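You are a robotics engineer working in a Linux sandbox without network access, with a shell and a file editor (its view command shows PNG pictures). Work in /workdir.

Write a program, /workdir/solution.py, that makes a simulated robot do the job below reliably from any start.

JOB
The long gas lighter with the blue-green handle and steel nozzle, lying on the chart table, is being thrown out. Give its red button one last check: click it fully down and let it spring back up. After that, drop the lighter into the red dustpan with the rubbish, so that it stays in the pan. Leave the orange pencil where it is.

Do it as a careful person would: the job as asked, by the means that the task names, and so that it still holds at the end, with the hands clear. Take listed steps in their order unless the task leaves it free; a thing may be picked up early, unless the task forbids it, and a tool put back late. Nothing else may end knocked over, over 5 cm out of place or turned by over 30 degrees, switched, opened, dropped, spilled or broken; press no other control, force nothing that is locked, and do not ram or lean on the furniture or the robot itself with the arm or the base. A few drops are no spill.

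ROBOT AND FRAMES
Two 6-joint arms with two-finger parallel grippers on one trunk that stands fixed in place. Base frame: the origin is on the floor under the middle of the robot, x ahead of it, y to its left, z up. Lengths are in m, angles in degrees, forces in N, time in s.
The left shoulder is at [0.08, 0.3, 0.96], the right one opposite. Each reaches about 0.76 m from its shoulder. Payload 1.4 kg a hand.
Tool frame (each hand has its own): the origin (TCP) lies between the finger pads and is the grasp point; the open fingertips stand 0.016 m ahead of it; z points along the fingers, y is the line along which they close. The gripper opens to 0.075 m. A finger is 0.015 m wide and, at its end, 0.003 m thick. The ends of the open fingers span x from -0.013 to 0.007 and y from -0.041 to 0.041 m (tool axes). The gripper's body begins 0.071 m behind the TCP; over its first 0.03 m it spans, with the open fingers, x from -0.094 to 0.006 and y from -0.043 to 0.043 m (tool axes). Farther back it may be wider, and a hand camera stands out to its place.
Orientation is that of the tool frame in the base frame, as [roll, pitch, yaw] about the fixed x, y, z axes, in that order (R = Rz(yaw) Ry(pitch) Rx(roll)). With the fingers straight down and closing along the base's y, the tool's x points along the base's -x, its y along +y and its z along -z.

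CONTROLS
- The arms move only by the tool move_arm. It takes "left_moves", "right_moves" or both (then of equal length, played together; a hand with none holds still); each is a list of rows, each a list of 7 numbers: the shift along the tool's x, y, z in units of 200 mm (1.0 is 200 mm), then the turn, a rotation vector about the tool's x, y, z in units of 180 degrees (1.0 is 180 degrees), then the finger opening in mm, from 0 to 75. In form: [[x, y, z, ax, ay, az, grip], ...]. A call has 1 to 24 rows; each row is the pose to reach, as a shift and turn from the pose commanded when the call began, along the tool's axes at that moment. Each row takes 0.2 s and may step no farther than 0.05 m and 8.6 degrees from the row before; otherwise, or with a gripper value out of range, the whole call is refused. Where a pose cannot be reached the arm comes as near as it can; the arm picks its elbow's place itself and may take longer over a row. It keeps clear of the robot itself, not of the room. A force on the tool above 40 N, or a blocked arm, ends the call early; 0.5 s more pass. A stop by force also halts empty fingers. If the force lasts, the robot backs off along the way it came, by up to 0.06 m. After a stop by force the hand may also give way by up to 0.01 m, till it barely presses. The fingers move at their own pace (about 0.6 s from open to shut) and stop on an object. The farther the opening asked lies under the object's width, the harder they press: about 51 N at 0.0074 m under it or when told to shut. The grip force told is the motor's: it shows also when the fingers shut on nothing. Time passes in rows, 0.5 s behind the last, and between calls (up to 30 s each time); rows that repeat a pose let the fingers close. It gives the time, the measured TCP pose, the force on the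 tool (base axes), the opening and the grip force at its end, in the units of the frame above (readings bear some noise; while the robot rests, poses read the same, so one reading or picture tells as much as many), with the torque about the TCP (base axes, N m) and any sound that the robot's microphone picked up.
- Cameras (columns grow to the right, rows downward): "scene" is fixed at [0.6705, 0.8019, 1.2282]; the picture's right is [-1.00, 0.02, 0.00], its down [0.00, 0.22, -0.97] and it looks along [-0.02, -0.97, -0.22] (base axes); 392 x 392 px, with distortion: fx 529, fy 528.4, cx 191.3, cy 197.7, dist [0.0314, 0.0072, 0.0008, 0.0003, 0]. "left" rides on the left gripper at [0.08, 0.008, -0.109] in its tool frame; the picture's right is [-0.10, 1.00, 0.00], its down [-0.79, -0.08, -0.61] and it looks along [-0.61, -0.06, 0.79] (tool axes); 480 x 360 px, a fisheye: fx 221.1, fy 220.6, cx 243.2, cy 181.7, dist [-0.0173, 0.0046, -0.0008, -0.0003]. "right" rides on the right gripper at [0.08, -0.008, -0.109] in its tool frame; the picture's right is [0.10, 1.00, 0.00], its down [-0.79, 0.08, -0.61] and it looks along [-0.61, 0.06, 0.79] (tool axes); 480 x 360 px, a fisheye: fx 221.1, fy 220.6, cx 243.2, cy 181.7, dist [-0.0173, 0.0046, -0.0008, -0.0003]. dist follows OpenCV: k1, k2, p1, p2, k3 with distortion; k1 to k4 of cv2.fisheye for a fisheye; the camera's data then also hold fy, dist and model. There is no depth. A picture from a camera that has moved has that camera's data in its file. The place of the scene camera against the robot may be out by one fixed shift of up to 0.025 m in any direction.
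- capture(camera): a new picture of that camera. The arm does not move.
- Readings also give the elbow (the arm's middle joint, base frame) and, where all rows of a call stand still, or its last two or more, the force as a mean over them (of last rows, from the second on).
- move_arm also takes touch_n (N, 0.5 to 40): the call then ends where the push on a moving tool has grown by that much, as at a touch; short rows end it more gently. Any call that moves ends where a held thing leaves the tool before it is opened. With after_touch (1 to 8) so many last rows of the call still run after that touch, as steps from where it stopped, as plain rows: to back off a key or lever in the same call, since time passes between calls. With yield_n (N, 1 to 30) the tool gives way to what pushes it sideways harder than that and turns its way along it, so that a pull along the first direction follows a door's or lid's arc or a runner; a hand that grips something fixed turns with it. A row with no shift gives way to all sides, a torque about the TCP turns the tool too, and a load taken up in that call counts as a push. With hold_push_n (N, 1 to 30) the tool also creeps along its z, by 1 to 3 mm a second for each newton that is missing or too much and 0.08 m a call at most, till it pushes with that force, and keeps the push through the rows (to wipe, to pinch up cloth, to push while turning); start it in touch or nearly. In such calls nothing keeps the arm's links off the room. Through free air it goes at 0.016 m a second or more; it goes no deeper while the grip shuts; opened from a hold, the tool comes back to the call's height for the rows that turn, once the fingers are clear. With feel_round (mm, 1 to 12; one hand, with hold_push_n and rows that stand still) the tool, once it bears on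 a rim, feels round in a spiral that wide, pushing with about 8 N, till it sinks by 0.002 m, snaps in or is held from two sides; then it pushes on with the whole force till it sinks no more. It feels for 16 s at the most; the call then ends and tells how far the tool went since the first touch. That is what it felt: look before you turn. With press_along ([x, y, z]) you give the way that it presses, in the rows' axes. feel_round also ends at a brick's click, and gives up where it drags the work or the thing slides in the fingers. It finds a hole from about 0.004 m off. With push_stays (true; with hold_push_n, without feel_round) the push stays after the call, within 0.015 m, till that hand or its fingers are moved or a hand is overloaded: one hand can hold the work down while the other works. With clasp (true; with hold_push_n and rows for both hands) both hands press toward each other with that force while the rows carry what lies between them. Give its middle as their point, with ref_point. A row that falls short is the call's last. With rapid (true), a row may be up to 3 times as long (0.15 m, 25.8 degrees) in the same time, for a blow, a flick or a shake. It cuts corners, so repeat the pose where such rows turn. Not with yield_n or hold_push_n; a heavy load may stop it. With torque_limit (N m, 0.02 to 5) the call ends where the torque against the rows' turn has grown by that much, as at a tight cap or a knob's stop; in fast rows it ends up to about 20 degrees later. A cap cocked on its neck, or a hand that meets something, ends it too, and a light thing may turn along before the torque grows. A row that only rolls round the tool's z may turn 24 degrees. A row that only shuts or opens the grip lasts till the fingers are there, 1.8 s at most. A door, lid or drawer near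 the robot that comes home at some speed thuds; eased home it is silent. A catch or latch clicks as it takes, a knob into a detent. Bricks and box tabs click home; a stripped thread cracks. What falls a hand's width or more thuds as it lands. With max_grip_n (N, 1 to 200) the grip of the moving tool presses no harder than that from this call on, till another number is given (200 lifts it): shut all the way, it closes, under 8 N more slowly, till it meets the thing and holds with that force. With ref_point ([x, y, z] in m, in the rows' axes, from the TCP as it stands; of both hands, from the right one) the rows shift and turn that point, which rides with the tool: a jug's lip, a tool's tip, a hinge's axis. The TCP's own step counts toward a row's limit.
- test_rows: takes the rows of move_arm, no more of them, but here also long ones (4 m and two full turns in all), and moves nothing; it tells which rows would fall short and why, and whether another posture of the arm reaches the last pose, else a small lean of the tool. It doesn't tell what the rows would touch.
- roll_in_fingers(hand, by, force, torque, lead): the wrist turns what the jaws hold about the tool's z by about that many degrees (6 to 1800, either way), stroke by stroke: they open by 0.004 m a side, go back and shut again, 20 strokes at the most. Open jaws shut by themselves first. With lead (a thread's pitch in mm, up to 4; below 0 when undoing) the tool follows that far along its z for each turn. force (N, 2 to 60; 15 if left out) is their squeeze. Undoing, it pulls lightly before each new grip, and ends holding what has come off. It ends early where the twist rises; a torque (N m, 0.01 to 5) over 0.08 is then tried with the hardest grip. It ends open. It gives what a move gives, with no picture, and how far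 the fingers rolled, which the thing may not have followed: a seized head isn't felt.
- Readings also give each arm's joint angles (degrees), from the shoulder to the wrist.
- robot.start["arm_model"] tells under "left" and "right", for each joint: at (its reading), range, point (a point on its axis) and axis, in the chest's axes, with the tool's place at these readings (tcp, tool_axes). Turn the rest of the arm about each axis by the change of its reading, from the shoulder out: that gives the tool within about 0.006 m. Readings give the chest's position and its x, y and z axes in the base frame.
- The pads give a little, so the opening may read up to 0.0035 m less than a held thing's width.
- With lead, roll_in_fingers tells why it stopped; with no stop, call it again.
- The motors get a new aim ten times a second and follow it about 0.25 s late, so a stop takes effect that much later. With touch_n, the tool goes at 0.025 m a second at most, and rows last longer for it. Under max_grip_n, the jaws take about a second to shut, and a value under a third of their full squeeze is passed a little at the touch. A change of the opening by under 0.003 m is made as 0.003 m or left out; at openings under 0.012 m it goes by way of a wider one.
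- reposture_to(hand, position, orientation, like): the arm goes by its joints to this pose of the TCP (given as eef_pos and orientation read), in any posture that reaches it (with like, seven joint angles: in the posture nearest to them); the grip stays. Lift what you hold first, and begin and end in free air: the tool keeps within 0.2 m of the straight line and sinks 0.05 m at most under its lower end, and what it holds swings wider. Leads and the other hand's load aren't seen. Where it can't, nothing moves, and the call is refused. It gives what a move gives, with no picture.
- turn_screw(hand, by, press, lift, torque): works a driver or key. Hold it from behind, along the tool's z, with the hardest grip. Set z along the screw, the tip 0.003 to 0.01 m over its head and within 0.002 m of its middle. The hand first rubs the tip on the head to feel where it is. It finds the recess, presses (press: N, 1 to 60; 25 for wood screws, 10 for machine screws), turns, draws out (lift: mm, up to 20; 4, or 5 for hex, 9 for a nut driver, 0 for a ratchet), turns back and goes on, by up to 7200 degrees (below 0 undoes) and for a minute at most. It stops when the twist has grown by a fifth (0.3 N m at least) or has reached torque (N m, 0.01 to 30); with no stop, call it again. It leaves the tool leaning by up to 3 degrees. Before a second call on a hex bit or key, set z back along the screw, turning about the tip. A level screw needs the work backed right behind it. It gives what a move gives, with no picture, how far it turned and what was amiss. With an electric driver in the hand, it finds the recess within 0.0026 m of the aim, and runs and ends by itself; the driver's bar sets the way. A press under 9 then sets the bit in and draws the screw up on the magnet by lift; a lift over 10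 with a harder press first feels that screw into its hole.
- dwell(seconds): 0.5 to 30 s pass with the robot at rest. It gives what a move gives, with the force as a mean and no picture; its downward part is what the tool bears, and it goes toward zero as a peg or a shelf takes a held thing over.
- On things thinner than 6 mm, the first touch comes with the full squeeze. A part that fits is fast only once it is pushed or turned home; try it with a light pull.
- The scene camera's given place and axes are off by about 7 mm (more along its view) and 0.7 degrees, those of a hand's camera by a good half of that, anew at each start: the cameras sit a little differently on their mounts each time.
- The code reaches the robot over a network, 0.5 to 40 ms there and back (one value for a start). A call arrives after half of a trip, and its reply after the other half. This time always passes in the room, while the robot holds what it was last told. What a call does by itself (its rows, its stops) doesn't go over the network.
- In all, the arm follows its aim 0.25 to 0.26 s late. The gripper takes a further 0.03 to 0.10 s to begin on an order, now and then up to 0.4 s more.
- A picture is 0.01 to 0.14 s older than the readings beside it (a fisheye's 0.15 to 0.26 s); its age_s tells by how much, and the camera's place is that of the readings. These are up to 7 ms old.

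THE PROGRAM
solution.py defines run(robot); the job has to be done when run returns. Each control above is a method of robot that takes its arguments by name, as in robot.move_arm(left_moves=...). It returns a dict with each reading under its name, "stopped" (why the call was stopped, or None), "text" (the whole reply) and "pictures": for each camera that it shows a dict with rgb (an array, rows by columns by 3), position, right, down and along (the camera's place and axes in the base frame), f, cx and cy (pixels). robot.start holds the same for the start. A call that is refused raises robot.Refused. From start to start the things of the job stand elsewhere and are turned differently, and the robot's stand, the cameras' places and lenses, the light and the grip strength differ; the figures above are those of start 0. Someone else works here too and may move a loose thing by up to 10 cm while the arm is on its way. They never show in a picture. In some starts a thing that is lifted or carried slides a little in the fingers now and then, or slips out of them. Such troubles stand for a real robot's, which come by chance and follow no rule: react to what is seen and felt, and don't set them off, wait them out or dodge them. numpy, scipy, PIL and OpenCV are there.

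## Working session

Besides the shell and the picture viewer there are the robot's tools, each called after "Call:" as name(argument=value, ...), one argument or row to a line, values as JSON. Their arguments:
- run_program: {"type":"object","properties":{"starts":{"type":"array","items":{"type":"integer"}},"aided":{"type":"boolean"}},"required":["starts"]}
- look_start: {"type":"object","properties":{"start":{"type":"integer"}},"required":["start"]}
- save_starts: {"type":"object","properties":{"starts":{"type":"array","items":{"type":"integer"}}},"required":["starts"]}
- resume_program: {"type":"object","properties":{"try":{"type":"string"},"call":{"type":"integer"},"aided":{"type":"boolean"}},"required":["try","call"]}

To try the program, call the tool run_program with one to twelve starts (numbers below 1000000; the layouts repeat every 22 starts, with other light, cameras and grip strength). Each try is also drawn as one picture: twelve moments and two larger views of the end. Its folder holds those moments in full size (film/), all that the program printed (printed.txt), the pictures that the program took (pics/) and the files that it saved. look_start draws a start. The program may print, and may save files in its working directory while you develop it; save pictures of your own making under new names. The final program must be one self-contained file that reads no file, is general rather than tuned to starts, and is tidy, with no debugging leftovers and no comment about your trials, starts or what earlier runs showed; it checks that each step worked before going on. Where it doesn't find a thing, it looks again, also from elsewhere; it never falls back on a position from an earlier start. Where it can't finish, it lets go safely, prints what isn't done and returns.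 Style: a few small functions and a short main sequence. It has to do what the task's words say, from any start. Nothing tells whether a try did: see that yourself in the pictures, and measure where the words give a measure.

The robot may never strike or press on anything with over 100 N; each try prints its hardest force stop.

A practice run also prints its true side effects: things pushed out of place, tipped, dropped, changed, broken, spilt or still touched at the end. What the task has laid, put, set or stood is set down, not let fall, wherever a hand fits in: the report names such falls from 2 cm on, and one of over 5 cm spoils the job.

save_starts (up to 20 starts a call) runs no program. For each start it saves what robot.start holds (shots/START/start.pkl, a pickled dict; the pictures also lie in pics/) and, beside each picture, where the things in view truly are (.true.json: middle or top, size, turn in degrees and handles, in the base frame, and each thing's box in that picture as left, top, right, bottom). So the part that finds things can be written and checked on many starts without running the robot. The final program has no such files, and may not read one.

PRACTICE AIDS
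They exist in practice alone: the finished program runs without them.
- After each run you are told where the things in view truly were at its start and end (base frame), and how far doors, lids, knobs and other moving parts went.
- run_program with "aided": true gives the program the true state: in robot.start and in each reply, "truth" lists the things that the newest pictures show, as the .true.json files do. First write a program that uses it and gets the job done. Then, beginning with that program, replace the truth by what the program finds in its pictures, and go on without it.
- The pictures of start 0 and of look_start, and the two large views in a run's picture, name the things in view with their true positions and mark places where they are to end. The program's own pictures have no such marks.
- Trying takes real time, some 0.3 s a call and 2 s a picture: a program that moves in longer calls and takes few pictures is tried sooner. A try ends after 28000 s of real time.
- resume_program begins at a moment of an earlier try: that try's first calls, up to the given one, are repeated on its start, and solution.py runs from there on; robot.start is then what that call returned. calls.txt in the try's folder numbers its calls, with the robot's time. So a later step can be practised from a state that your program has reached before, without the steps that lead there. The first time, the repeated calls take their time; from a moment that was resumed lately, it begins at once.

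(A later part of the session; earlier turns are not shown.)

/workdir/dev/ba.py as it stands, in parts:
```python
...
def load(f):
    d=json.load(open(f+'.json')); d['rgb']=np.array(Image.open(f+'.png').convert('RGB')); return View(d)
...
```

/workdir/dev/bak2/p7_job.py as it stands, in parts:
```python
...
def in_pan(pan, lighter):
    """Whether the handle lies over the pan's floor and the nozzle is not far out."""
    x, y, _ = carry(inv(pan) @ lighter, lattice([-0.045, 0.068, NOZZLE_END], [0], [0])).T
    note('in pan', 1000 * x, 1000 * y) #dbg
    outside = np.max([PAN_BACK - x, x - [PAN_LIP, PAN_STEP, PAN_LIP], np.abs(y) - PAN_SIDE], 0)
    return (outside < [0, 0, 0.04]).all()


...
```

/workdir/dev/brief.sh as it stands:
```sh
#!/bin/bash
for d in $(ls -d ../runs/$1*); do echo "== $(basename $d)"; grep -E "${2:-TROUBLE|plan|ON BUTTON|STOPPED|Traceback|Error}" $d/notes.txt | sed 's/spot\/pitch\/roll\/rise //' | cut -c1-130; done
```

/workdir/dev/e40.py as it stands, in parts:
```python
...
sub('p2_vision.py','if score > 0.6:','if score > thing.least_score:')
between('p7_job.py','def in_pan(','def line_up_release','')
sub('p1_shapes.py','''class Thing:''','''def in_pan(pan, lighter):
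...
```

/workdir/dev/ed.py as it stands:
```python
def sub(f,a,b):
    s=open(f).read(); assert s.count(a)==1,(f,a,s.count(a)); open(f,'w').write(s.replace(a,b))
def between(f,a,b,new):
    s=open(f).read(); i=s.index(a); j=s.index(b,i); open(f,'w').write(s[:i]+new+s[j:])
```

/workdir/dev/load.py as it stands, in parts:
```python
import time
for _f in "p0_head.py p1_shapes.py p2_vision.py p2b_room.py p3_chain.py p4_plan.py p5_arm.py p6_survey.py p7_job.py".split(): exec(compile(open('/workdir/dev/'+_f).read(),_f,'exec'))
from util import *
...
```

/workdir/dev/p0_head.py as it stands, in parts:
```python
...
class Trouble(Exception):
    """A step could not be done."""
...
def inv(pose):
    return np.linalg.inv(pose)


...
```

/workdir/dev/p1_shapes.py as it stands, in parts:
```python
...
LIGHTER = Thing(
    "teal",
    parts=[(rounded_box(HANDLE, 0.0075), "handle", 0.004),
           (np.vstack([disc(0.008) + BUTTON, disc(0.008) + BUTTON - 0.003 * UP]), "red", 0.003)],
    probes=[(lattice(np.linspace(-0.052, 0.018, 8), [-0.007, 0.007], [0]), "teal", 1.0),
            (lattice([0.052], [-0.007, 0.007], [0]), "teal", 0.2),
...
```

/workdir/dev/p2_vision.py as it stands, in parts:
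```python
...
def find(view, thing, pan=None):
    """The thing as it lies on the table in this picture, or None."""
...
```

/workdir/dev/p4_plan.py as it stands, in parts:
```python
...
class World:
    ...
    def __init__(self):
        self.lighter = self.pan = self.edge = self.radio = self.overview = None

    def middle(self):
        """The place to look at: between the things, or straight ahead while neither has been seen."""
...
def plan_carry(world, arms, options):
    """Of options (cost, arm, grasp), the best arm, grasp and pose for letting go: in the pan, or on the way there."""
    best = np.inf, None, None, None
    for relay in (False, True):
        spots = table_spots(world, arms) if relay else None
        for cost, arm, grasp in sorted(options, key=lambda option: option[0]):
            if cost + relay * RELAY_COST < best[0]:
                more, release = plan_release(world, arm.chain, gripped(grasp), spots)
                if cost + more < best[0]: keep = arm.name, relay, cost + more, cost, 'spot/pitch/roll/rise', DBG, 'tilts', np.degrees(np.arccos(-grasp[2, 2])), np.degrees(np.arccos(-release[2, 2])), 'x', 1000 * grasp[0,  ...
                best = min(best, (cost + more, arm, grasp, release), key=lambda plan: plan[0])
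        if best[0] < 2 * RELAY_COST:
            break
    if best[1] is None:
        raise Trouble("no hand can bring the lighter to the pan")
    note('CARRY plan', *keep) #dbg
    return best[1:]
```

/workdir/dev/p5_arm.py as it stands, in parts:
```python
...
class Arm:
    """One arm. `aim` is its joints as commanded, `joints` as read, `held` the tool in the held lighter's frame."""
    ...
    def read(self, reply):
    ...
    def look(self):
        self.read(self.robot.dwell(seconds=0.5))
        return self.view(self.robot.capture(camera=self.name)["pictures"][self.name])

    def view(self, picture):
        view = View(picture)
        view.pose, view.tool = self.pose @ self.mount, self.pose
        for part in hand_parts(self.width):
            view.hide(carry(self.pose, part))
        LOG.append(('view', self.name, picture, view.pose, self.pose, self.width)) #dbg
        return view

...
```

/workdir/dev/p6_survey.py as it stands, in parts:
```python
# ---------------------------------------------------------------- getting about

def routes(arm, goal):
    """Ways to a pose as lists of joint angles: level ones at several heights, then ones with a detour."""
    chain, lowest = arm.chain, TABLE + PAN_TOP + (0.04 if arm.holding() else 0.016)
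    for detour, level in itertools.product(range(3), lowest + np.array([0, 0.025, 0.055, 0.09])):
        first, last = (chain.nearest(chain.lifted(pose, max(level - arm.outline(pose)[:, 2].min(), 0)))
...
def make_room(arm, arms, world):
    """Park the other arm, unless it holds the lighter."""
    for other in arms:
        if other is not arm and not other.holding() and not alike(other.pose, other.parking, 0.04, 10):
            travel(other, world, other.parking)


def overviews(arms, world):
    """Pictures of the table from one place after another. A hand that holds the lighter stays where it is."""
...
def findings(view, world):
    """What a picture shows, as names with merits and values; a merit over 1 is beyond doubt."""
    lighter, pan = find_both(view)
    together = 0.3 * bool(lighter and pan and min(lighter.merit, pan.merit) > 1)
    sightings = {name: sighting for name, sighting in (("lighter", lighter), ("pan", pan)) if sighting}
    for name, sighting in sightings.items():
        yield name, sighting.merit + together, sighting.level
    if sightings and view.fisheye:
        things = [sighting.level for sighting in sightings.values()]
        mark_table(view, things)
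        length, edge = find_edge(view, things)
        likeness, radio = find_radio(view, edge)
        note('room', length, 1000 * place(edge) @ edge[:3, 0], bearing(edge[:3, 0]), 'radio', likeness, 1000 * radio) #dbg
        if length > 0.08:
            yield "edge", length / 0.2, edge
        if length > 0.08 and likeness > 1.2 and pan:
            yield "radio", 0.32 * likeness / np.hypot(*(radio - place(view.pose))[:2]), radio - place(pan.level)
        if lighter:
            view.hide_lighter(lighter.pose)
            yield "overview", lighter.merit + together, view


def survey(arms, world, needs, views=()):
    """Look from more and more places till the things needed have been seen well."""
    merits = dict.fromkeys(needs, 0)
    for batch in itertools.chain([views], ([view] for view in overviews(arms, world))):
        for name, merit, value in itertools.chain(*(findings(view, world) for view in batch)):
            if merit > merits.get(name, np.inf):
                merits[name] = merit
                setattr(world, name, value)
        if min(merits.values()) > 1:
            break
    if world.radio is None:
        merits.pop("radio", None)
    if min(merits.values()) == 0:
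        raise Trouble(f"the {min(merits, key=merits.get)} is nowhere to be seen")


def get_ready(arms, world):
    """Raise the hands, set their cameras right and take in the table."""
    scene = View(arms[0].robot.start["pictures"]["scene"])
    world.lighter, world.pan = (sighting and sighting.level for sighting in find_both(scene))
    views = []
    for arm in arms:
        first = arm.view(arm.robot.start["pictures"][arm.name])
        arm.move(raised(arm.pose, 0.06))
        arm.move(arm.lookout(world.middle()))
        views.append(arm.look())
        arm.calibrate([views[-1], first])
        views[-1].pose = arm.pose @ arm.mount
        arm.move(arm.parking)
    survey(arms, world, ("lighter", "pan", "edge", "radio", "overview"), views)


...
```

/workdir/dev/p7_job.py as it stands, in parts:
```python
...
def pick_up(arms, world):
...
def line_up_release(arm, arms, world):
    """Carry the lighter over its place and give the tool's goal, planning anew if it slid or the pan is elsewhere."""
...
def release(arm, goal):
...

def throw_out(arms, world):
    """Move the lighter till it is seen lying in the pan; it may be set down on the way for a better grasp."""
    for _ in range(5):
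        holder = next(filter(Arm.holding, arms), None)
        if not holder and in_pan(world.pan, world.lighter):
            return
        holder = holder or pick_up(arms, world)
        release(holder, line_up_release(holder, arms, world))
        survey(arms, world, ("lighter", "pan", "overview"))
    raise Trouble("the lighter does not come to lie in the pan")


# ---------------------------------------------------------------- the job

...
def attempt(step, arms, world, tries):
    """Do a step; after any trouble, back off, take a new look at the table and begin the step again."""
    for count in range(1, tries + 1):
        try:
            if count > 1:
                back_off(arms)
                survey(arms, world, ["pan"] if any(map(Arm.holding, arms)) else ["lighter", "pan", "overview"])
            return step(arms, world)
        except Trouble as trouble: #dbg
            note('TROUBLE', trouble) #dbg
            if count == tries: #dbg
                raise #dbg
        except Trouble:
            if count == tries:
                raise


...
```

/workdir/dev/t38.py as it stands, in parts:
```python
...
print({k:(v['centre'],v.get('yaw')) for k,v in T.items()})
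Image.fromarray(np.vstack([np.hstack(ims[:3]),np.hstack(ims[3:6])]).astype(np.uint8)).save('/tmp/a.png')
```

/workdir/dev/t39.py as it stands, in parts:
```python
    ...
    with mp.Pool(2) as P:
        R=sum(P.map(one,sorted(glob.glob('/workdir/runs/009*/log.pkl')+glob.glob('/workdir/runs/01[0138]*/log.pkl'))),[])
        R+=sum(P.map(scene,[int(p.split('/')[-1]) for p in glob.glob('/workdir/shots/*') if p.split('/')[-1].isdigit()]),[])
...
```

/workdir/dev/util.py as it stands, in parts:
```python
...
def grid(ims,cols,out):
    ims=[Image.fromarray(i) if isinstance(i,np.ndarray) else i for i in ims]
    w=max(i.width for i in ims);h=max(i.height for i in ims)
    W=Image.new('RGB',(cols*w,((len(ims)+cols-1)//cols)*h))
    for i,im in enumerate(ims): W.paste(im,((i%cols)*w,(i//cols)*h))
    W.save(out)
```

```bash
cd /workdir/dev; cat > e41.py <<'EOF'
from ed import *
sub('p4_plan.py','''        self.lighter = self.pan = self.edge = self.radio = self.overview = None
''','''        self.lighter = self.pan = self.edge = self.radio = self.overview = None
        self.landed = False
''')
sub('p6_survey.py','''    if sightings and view.fisheye:
''','''    if lighter and pan:
        yield "landed", 0.15 + min(lighter.merit, pan.merit), in_pan(pan.pose, lighter.pose)
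    if sightings and view.fisheye:
''')
between('p6_survey.py','def survey(','def get_ready','''def survey(arms, world, needs=("lighter", "pan", "overview", "landed"), views=()):
    """Look from more and more places till the things needed have been seen well."""
    merits = dict.fromkeys(needs, 0)
    for batch in itertools.chain([views], ([view] for view in overviews(arms, world))):
        for name, merit, value in itertools.chain(*(findings(view, world) for view in batch)):
            if merit > merits.get(name, np.inf):
                merits[name] = merit
                setattr(world, name, value)
        if min(merits.values()) > 1:
            break
    for name in ("lighter", "pan", "edge", "overview"):
        if merits.get(name) == 0:
            raise Trouble(f"the {name} is nowhere to be seen")


''')
between('p7_job.py','def throw_out(','# ---------------------------------------------------------------- the job','''def seen_in_pan(arm, world):
    lighter = find(arm.look(), LIGHTER)
    return bool(lighter) and lighter.merit > 1 and in_pan(world.pan, lighter.level)


def throw_out(arms, world):
    """Move the lighter till it is seen lying in the pan; it may be set down on the way for a better grasp."""
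    for _ in range(5):
        if world.landed:
            return make_room(None, arms, world)
        arm = next(filter(Arm.holding, arms), None) or pick_up(arms, world)
        goal = line_up_release(arm, arms, world)
        release(arm, goal)
        world.landed = in_pan(world.pan, goal @ inv(arm.held)) and seen_in_pan(arm, world)
        if not world.landed:
            survey(arms, world)
    raise Trouble("the lighter does not come to lie in the pan")


''')
sub('p7_job.py','''                survey(arms, world, ["pan"] if any(map(Arm.holding, arms)) else ["lighter", "pan", "overview"])
''','''                survey(arms, world, *[["pan"]] * any(map(Arm.holding, arms)))
''')
EOF
python e41.py; cat t7.py; ./brief.sh 0 "CARRY" | grep -v "^==" | tail -5; for d in ../runs/009* ../runs/01[0138]*; do echo "$(basename $d) $(grep CARRY $d/notes.txt | tail -1 | sed 's/spot\/pitch\/roll\/rise //' | cut -c12-120)"; done
```

```text
exec(open('load.py').read())
import multiprocessing as mp, types
def world_of(s):
    T=truth(s); w=World(); w.lighter=true_lighter(T['long gas lighter']); w.pan=true_pan(T['dustpan'])
    dr=T['top navigation drawer']; n=-unit(np.array(dr['axis'])); w.edge=frame(np.array(dr['centre'])-n*(.631-.458),[0,0,bearing(n)])
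    w.edge=w.edge@frame([0,carry(inv(w.edge),[w.middle()])[0,1],0]); w.edge[2,3]=TABLE
    w.radio=np.array(T['portable radio']['centre'])-place(w.pan) if 'portable radio' in T else None
    w.overview=types.SimpleNamespace(share=lambda c,p:np.zeros(p.shape[:-2]))
    return w
d=start(0); A=[types.SimpleNamespace(name=h,chain=Chain(d['arm_model'][h],np.array(d['chest position']))) for h in('left','right')]
def one(s):
    w=world_of(s); t0=time.time(); line=f'{s:2d} '
    for k in range(3):
        arm,G,R=plan_carry(w,A,[(c,a,g) for a in A for c,g in plan_grasps(w,a.chain,HANDLE_PLACES+NOZZLE_PLACES)])
        line+=LOG[-1][1]+f' {time.time()-t0:.0f}s'
        if 'True' not in LOG[-1][1]: break
        L=R@inv(gripped(G)); w.lighter=levelled(L,LIGHTER.rests[0]); line+=f' -> {place(L).round(2)} {bearing(L[:3,0]):.0f}\n     '
    return line
if __name__=='__main__':
    with mp.Pool(2) as P: print('\n'.join(P.map(one,eval(sys.argv[1]),1)))
CARRY plan left False 6.55 0 (0.80 -10.00 70.00 32.00) tilts 26.69 67.73 x 39.49 roll -0.00
CARRY plan left True 8.06 0.41 (7.60 0.00 -10.00 2.00) tilts 18.00 20.51 x 7.16 roll 0.00
CARRY plan left True 7.84 0 (7.70 0.00 -10.00 4.00) tilts 17.75 20.30 x 8.16 roll -0.00
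CARRY plan right False 2.85 0.41 (0.80 -10.00 30.00 15.00) tilts 18.00 40.76 x 2.84 roll 0.00
CARRY plan right False 1.94 0 (0.80 -10.00 30.00 15.00) tilts 18.45 41.06 x 5.78 roll -0.00
009_start11 right False 4.56 0 (0.80 -20.00 50.00 25.00) tilts 8.17 49.72 x -3.88
009_start2 left False 6.34 0 (2.00 -10.00 -60.00 19.00) tilts 20.84 58.54 x 40.31
009_start3 right False 2.30 0 (0.80 -10.00 30.00 15.00) tilts 25.68 46.10 x -1.27
009_start5 left False 7.23 0 (4.60 -10.00 50.00 15.00) tilts 33.13 51.32 x 40.15
009_start6 right False 4.62 0 (2.20 0.00 40.00 13.00) tilts 35.81 51.59 x 39.36
009_start8 right False 3.38 0 (0.80 -10.00 0.00 10.00) tilts 35.32 45.32 x -11.91
010_start10 left False 3.92 0 (0.80 10.00 -40.00 29.00) tilts 36.03 59.47 x 38.61
010_start12 right False 0.81 0 (0.80 0.00 0.00 0.00) tilts 28.06 28.06 x 41.65
010_start13 right False 6.19 0 (2.00 10.00 40.00 29.00) tilts 36.57 59.84 x 39.93
010_start14 left False 4.25 0 (0.80 -30.00 0.00 28.00) tilts 26.24 56.24 x 0.51
010_start15 left False 1.44 0 (0.80 0.00 30.00 9.00) tilts 21.25 36.18 x 35.40
010_start16 left True 23.60 13.02 (10.60 0.00 0.00 0.00) tilts 40.95 36.00 x 39.11
010_start7 right False 2.26 0 (0.80 0.00 30.00 12.00) tilts 36.09 45.59 x 38.27
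010_start9 left False 6.44 0 (0.80 -10.00 70.00 29.00) tilts 28.05 67.73 x 40.80
011_start10 left False 4.28 0 (2.00 0.00 -40.00 15.00) tilts 26.96 46.94 x 7.97 roll -0.00
011_start16 right False 2.61 0 (1.40 -10.00 10.00 12.00) tilts 18.28 29.95 x -32.38 roll -0.00
011_start17 left False 6.73 0 (3.00 10.00 -40.00 29.00) tilts 26.86 53.52 x 39.74 roll -0.00
011_start20 left False 3.49 0 (1.50 -10.00 50.00 15.00) tilts 18.20 49.04 x 36.45 roll -0.00
013_start0 left False 3.18 0 (0.80 -10.00 50.00 15.00) tilts 9.23 49.26 x 6.24 roll -0.00
013_start1 left False 4.14 0 (0.80 -10.00 50.00 16.00) tilts 8.56 49.32 x 4.80 roll -0.00
013_start18 right False 5.51 0 (2.30 10.00 20.00 29.00) tilts 31.78 45.96 x 40.26 roll -0.00
013_start19 right False 0.97 0 (0.80 0.00 0.00 0.00) tilts 26.37 26.37 x 10.14 roll -0.00
013_start21 right False 1.21 0 (0.80 -10.00 0.00 10.00) tilts 36.68 46.68 x 1.11 roll -0.00
013_start4 left False 7.53 0 (2.00 -30.00 20.00 31.00) tilts 26.11 59.28 x 2.14 roll -0.00
018_start112 right False 1.37 0 (0.80 -10.00 -10.00 12.00) tilts 38.04 48.94 x 2.43 roll -0.00
018_start113 right False 2.44 0 (0.80 -10.00 30.00 15.00) tilts 17.67 40.54 x 2.39 roll -0.00
018_start115 left False 8.40 0 (6.40 0.00 40.00 16.00) tilts 17.66 43.12 x 38.03 roll -0.00
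018_start116 right False 5.25 0 (2.00 10.00 30.00 29.00) tilts 36.13 54.10 x 39.90 roll -0.00
018_start117 right False 3.93 0 (2.00 0.00 20.00 8.00) tilts 8.51 21.67 x 9.53 roll -0.00
018_start118 left False 16.55 0 (2.30 20.00 70.00 62.00) tilts 9.31 68.13 x -30.23 roll -0.00
018_start119 left False 6.55 0 (0.80 -10.00 70.00 32.00) tilts 26.69 67.73 x 39.49 roll -0.00
018_start121 right False 1.94 0 (0.80 -10.00 30.00 15.00) tilts 18.45 41.06 x 5.78 roll -0.00grep: ../runs/003_start0/notes.txt: No such file or directory
grep: ../runs/004_start0/notes.txt: No such file or directory
grep: ../runs/005_start0/notes.txt: No such file or directory
grep: ../runs/006_start1/notes.txt: No such file or directory
grep: ../runs/006_start2/notes.txt: No such file or directory
```

```bash
cd /workdir/dev; cat > e42.py <<'EOF'
from ed import *
sub('p6_survey.py','''def survey(arms, world, needs=("lighter", "pan", "overview", "landed"), views=()):''','''def survey(arms, world, needs, views=()):''')
sub('p6_survey.py','''# ---------------------------------------------------------------- getting about

''','''# ---------------------------------------------------------------- getting about

CHANGEABLE = ("lighter", "pan", "overview", "landed")


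''')
sub('p7_job.py','''                survey(arms, world, *[["pan"]] * any(map(Arm.holding, arms)))
''','''                survey(arms, world, ["pan"] if any(map(Arm.holding, arms)) else CHANGEABLE)
''')
sub('p7_job.py','''            survey(arms, world)
''','''            survey(arms, world, CHANGEABLE)
''')
EOF
python e42.py; cat build.sh; cat p9_debug.py; ls x*.py h*.py 2>/dev/null; cat > x_bal.py <<'EOF'
HANDLE_PLACES = (0.012, 0.012)
NOZZLE_PLACES = ()
RELAY_COST = 50
EOF
./build.sh debug x_bal.py; tail -30 ../solution.py
```

```text
#!/bin/bash
cd /workdir/dev
P="p0_head.py p1_shapes.py p2_vision.py p2b_room.py p3_chain.py p4_plan.py p5_arm.py p6_survey.py p7_job.py"
if [ "$1" = final ]; then cat $P | grep -v '#dbg$' > ../solution.py; else cat $P p9_debug.py $2 > ../solution.py; fi
python -m py_compile ../solution.py && wc -l ../solution.py


_run = run
def run(robot):
    import pickle, traceback, time
    globals()['ROBOT'] = robot
    t0 = time.process_time()
    try:
        _run(robot)
    except Exception:
        note(traceback.format_exc()); print(traceback.format_exc()[-600:])
    pickle.dump(LOG, open('log.pkl', 'wb'))
    open('notes.txt', 'w').write('\n'.join(e[1] for e in LOG if e[0] == 'note') + '\n')
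    print('cpu', round(time.process_time() - t0))
x1.py
x2.py
x3.py
x4.py
x5.py
1276 ../solution.py


def run(robot):
    arms, world = [Arm(robot, name) for name in ("left", "right")], World()
    to_do = ["click the lighter's button", "drop the lighter into the dustpan"]
    try:
        get_ready(arms, world)
        attempt(click, arms, world, 5)
        to_do.pop(0)
        attempt(throw_out, arms, world, 8)
    except (Trouble, robot.Refused) as trouble:
        print(f"Not done: {'; '.join(to_do)}. Reason: {trouble}.")
        let_go(arms, world)


_run = run
def run(robot):
    import pickle, traceback, time
    globals()['ROBOT'] = robot
    t0 = time.process_time()
    try:
        _run(robot)
    except Exception:
        note(traceback.format_exc()); print(traceback.format_exc()[-600:])
    pickle.dump(LOG, open('log.pkl', 'wb'))
    open('notes.txt', 'w').write('\n'.join(e[1] for e in LOG if e[0] == 'note') + '\n')
    print('cpu', round(time.process_time() - t0))
HANDLE_PLACES = (0.012, 0.012)
NOZZLE_PLACES = ()
RELAY_COST = 50
```

```bash
cd /workdir/dev; sed 's/^import multiprocessing as mp, types/import multiprocessing as mp, types\nexec(open("x_bal.py").read())/' t7.py > t7b.py; python t7b.py "[9,11,2,8]"
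```

```text
 9 CARRY plan left False 9.18 1.86 spot/pitch/roll/rise (1.50 -20.00 70.00 24.00) tilts 9.00 68.23 x 13.10 roll 0.00 1s
11 CARRY plan left False 17.98 0.24 spot/pitch/roll/rise (6.40 10.00 -70.00 59.00) tilts 9.00 72.21 x 13.10 roll 0.00 1s
 2 CARRY plan right False 4.67 3.03 spot/pitch/roll/rise (0.80 -10.00 -20.00 13.00) tilts 36.58 49.71 x 7.89 roll -7.00 2s
 8 CARRY plan left False 32.59 0.99 spot/pitch/roll/rise (14.50 10.00 -60.00 67.00) tilts 27.00 68.91 x 15.18 roll 0.00 1s
```

Call:
run_program(
  starts=[141,143],
  aided=true,
)

```text
start 141: the program ran to its end; ended at 87 s after 64 calls; force stops 0; side effects: none; picture: runs/019_start141/film.png
truly, at the start (base frame, m): lighter button middle [0.504, 0.138, 0.909], slid to -0.0 (shut 0.0, open 0.003); long gas lighter middle [0.499, 0.17, 0.892], turned 99.0 degrees; dustpan middle [0.699, -0.187, 0.912], turned -173.0 degrees; pilot book door latch middle [0.405, -0.258, 0.84], turned to 0.0 degrees (shut 0.0, open 90.0); portable radio middle [0.65, -0.4, 1.015], turned -90.0 degrees; harbour chart middle [0.6, 0.54, 0.88], its own corners [[0.439, 0.742, 0.88], [0.461, 0.322, 0.88], [0.761, 0.338, 0.881], [0.739, 0.758, 0.88]], 100% lying open; top chart drawer middle [0.578, 0.53, 0.743], slid to 0.0 (shut 0.0, open 0.336); chart pencil middle [0.65, 0.115, 0.884], turned -90.0 degrees; pilot book door middle [0.421, -0.339, 0.476], turned to 0.0 degrees (shut 0.0, open 105.0); top navigation drawer middle [0.581, 0.01, 0.724], slid to 0.0 (shut 0.0, open 0.336)
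truly, at the end (base frame, m): lighter button middle [0.641, -0.194, 0.913], slid to -0.0 (shut 0.0, open 0.003); long gas lighter middle [0.622, -0.22, 0.896], turned -126.0 degrees; dustpan middle [0.699, -0.187, 0.912], turned -173.0 degrees; pilot book door latch middle [0.405, -0.258, 0.84], turned to 0.0 degrees (shut 0.0, open 90.0); portable radio middle [0.65, -0.4, 1.015], turned -90.0 degrees; harbour chart middle [0.6, 0.54, 0.88], its own corners [[0.439, 0.742, 0.88], [0.461, 0.322, 0.88], [0.761, 0.338, 0.881], [0.739, 0.758, 0.88]], 100% lying open
truly, parts that move: lighter button slides from 0 (shut) to 3 (open) mm: -0 at the start, -0 to 3 on the way, -0 at the end; pilot book door latch turns from 0 (shut) to 90 (open) degrees: 0 at the start, 0 to 0 on the way, 0 at the end; top chart drawer slides from 0 (shut) to 336 (open) mm: 0 at the start, 0 to 0 on the way, 0 at the end; pilot book door turns from 0 (shut) to 105 (open) degrees: 0 at the start, 0 to 0 on the way, 0 at the end; top navigation drawer slides from 0 (shut) to 336 (open) mm: 0 at the start, 0 to 0 on the way, 0 at the end; plotter mark button slides from 0 (shut) to 3 (open) mm: -0 at the start, -0 to -0 on the way, -0 at the end; plotter power button slides from 0 (shut) to 3 (open) mm: -0 at the start, -0 to -0 on the way, -0 at the end; echo sounder switch turns from -24 (shut) to 24 (open) degrees: -24 at the start, -24 to -24 on the way, -24 at the end
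cpu 8

start 143: the program ran to its end; ended at 85 s after 64 calls; force stops 0; side effects: none; picture: runs/019_start143/film.png
truly, at the start (base frame, m): lighter button middle [0.517, 0.272, 0.909], slid to -0.0 (shut 0.0, open 0.003); long gas lighter middle [0.486, 0.282, 0.892], turned 163.0 degrees; dustpan middle [0.699, -0.052, 0.912], turned -90.0 degrees; pilot book door latch middle [0.405, -0.208, 0.84], turned to 0.0 degrees (shut 0.0, open 90.0); portable radio middle [0.65, -0.35, 1.015], turned -90.0 degrees; top navigation drawer middle [0.581, 0.06, 0.724], slid to 0.0 (shut 0.0, open 0.336); harbour chart middle [0.6, 0.59, 0.88], its own corners [[0.439, 0.792, 0.88], [0.461, 0.372, 0.88], [0.761, 0.388, 0.881], [0.739, 0.808, 0.88]], 100% lying open; top chart drawer middle [0.578, 0.58, 0.743], slid to 0.0 (shut 0.0, open 0.336); pilot book door middle [0.421, -0.289, 0.476], turned to 0.0 degrees (shut 0.0, open 105.0); chart pencil middle [0.742, 0.23, 0.884], turned -90.0 degrees
truly, at the end (base frame, m): lighter button middle [0.66, -0.132, 0.914], slid to -0.0 (shut 0.0, open 0.003); long gas lighter middle [0.684, -0.111, 0.896], turned 43.0 degrees; dustpan middle [0.699, -0.052, 0.912], turned -90.0 degrees; pilot book door latch middle [0.405, -0.208, 0.84], turned to 0.0 degrees (shut 0.0, open 90.0); portable radio middle [0.65, -0.35, 1.015], turned -90.0 degrees; harbour chart middle [0.6, 0.59, 0.88], its own corners [[0.439, 0.792, 0.88], [0.461, 0.372, 0.88], [0.761, 0.388, 0.881], [0.739, 0.808, 0.88]], 100% lying open
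truly, parts that move: lighter button slides from 0 (shut) to 3 (open) mm: -0 at the start, -0 to 3 on the way, -0 at the end; pilot book door latch turns from 0 (shut) to 90 (open) degrees: 0 at the start, 0 to 0 on the way, 0 at the end; top navigation drawer slides from 0 (shut) to 336 (open) mm: 0 at the start, 0 to 0 on the way, 0 at the end; top chart drawer slides from 0 (shut) to 336 (open) mm: 0 at the start, 0 to 0 on the way, 0 at the end; pilot book door turns from 0 (shut) to 105 (open) degrees: 0 at the start, 0 to 0 on the way, 0 at the end; plotter power button slides from 0 (shut) to 3 (open) mm: -0 at the start, -0 to -0 on the way, -0 at the end; plotter mark button slides from 0 (shut) to 3 (open) mm: -0 at the start, -0 to -0 on the way, -0 at the end; plotter clear button slides from 0 (shut) to 3 (open) mm: -0 at the start, -0 to -0 on the way, -0 at the end
cpu 10
```

```bash
cd /workdir/dev; for s in 141 143; do grep -n "CARRY\|TROUBLE" ../runs/019_start$s/notes.txt | cut -c1-150; tail -9 ../runs/019_start$s/notes.txt | cut -c1-150; done; cat > lastviews.py <<'EOF'
exec(open('load.py').read())
import pickle
ims=[]
for d in sorted(glob.glob(f'../runs/{sys.argv[1]}*')):
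    V=[e for e in pickle.load(open(d+'/log.pkl','rb')) if e[0]=='view']
    for e in V[-int(sys.argv[2]):]:
        im=np.ascontiguousarray(np.asarray(e[2]['rgb']).astype(np.uint8)); cv2.putText(im,d.split('start')[1],(5,20),0,.7,(255,255,255),2); ims.append(im)
grid(ims,int(sys.argv[3]) if len(sys.argv)>3 else 4,'/tmp/a.png')
EOF
python lastviews.py 019 2 2
```

```text
32:CARRY plan left False 10.83 0.48 spot/pitch/roll/rise (2.10 -10.00 70.00 41.00) tilts 18.00 68.04 x 14.16 roll 0.00
51:CARRY plan left False 8.82 0 spot/pitch/roll/rise (2.10 10.00 60.00 29.00) tilts 17.68 65.39 x 14.66 roll -0.00
hold 27.30 [14.5 -0.   8.5] [ 27.9   0.  177.8]
in pan [-12.   49.3 133. ] [-58.8   9.2 102.2]
pan 0.95 0.35 [-3.1  8.8 -1.6] [ 2.2 -1.2 -2.2]
settle 0 [ 0.7 -1.3 -0.1] slack 0 [-4.6  3.6 -0.3]
settle 0 [-0.7  0.5 -4. ] slack -1 [-4.9  4.5 -0.7]
in pan [-12.6  49.  133.1] [-60.7   8.  101.7]
find teal (0.81 1.00 0.58 1.31 (1.41 0.90 0) [ 667.2 -166.1  892. ] -125.52)
in pan [-24.9  37.  121.6] [-45.9  23.4 118.2]
travel left 1 27.02 [ 20.6 -14.4  73.   89.4   0.   -0. ]
30:CARRY plan left False 17.96 0.22 spot/pitch/roll/rise (6.40 10.00 -70.00 59.00) tilts 9.00 72.21 x 13.10 roll 0.00
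45:CARRY plan left False 17.68 0 spot/pitch/roll/rise (6.40 10.00 -70.00 59.00) tilts 8.26 72.04 x 14.07 roll -0.00
51:CARRY plan left False 17.92 0 spot/pitch/roll/rise (6.40 10.00 -70.00 59.00) tilts 8.42 72.07 x 13.19 roll -0.00
hold 27.30 [14.4 -0.   8. ] [ 13.2   0.  179.5]
in pan [ 82.   20.7 -63. ] [-68.8  -0.8  92.2]
pan 0.97 0.68 [ 2.5 -2.8 -0.7] [ 0.9 -0.2  0.2]
settle 0 [-1.5  1.2 -7.4] slack 11 [ 2.8 -0.6  0.8]
settle 0 [-1.5  0.8 -6.4] slack 11 [-1.9  0.8  0.2]
in pan [ 83.3  22.2 -61.3] [-70.3  -1.8  91.8]
find teal (0.78 1.00 0.84 1.30 (1.37 0.80 0) [ 640.7 -155.9  892. ] 41.66)
in pan [ 76.3  14.7 -69.4] [-81.6 -11.9  83.2]
travel left 1 41.80 [ 20.5 -14.3  72.9  89.4   0.   -0. ]
```

View /tmp/a.png

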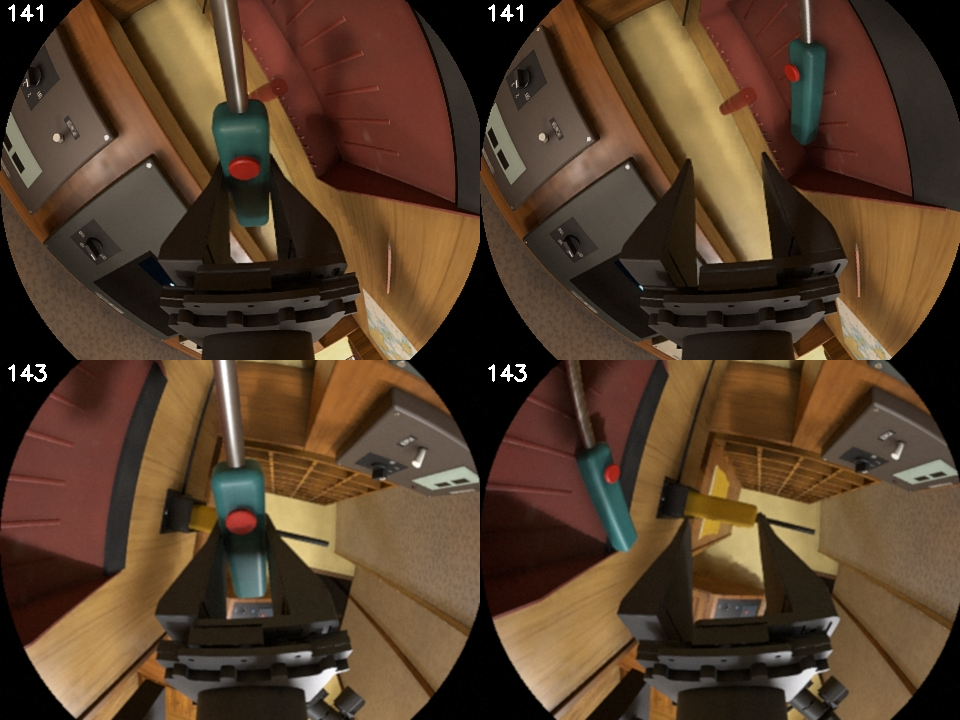

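```bash
cd /workdir/dev; ./build.sh
```

```text
1273 ../solution.py
```

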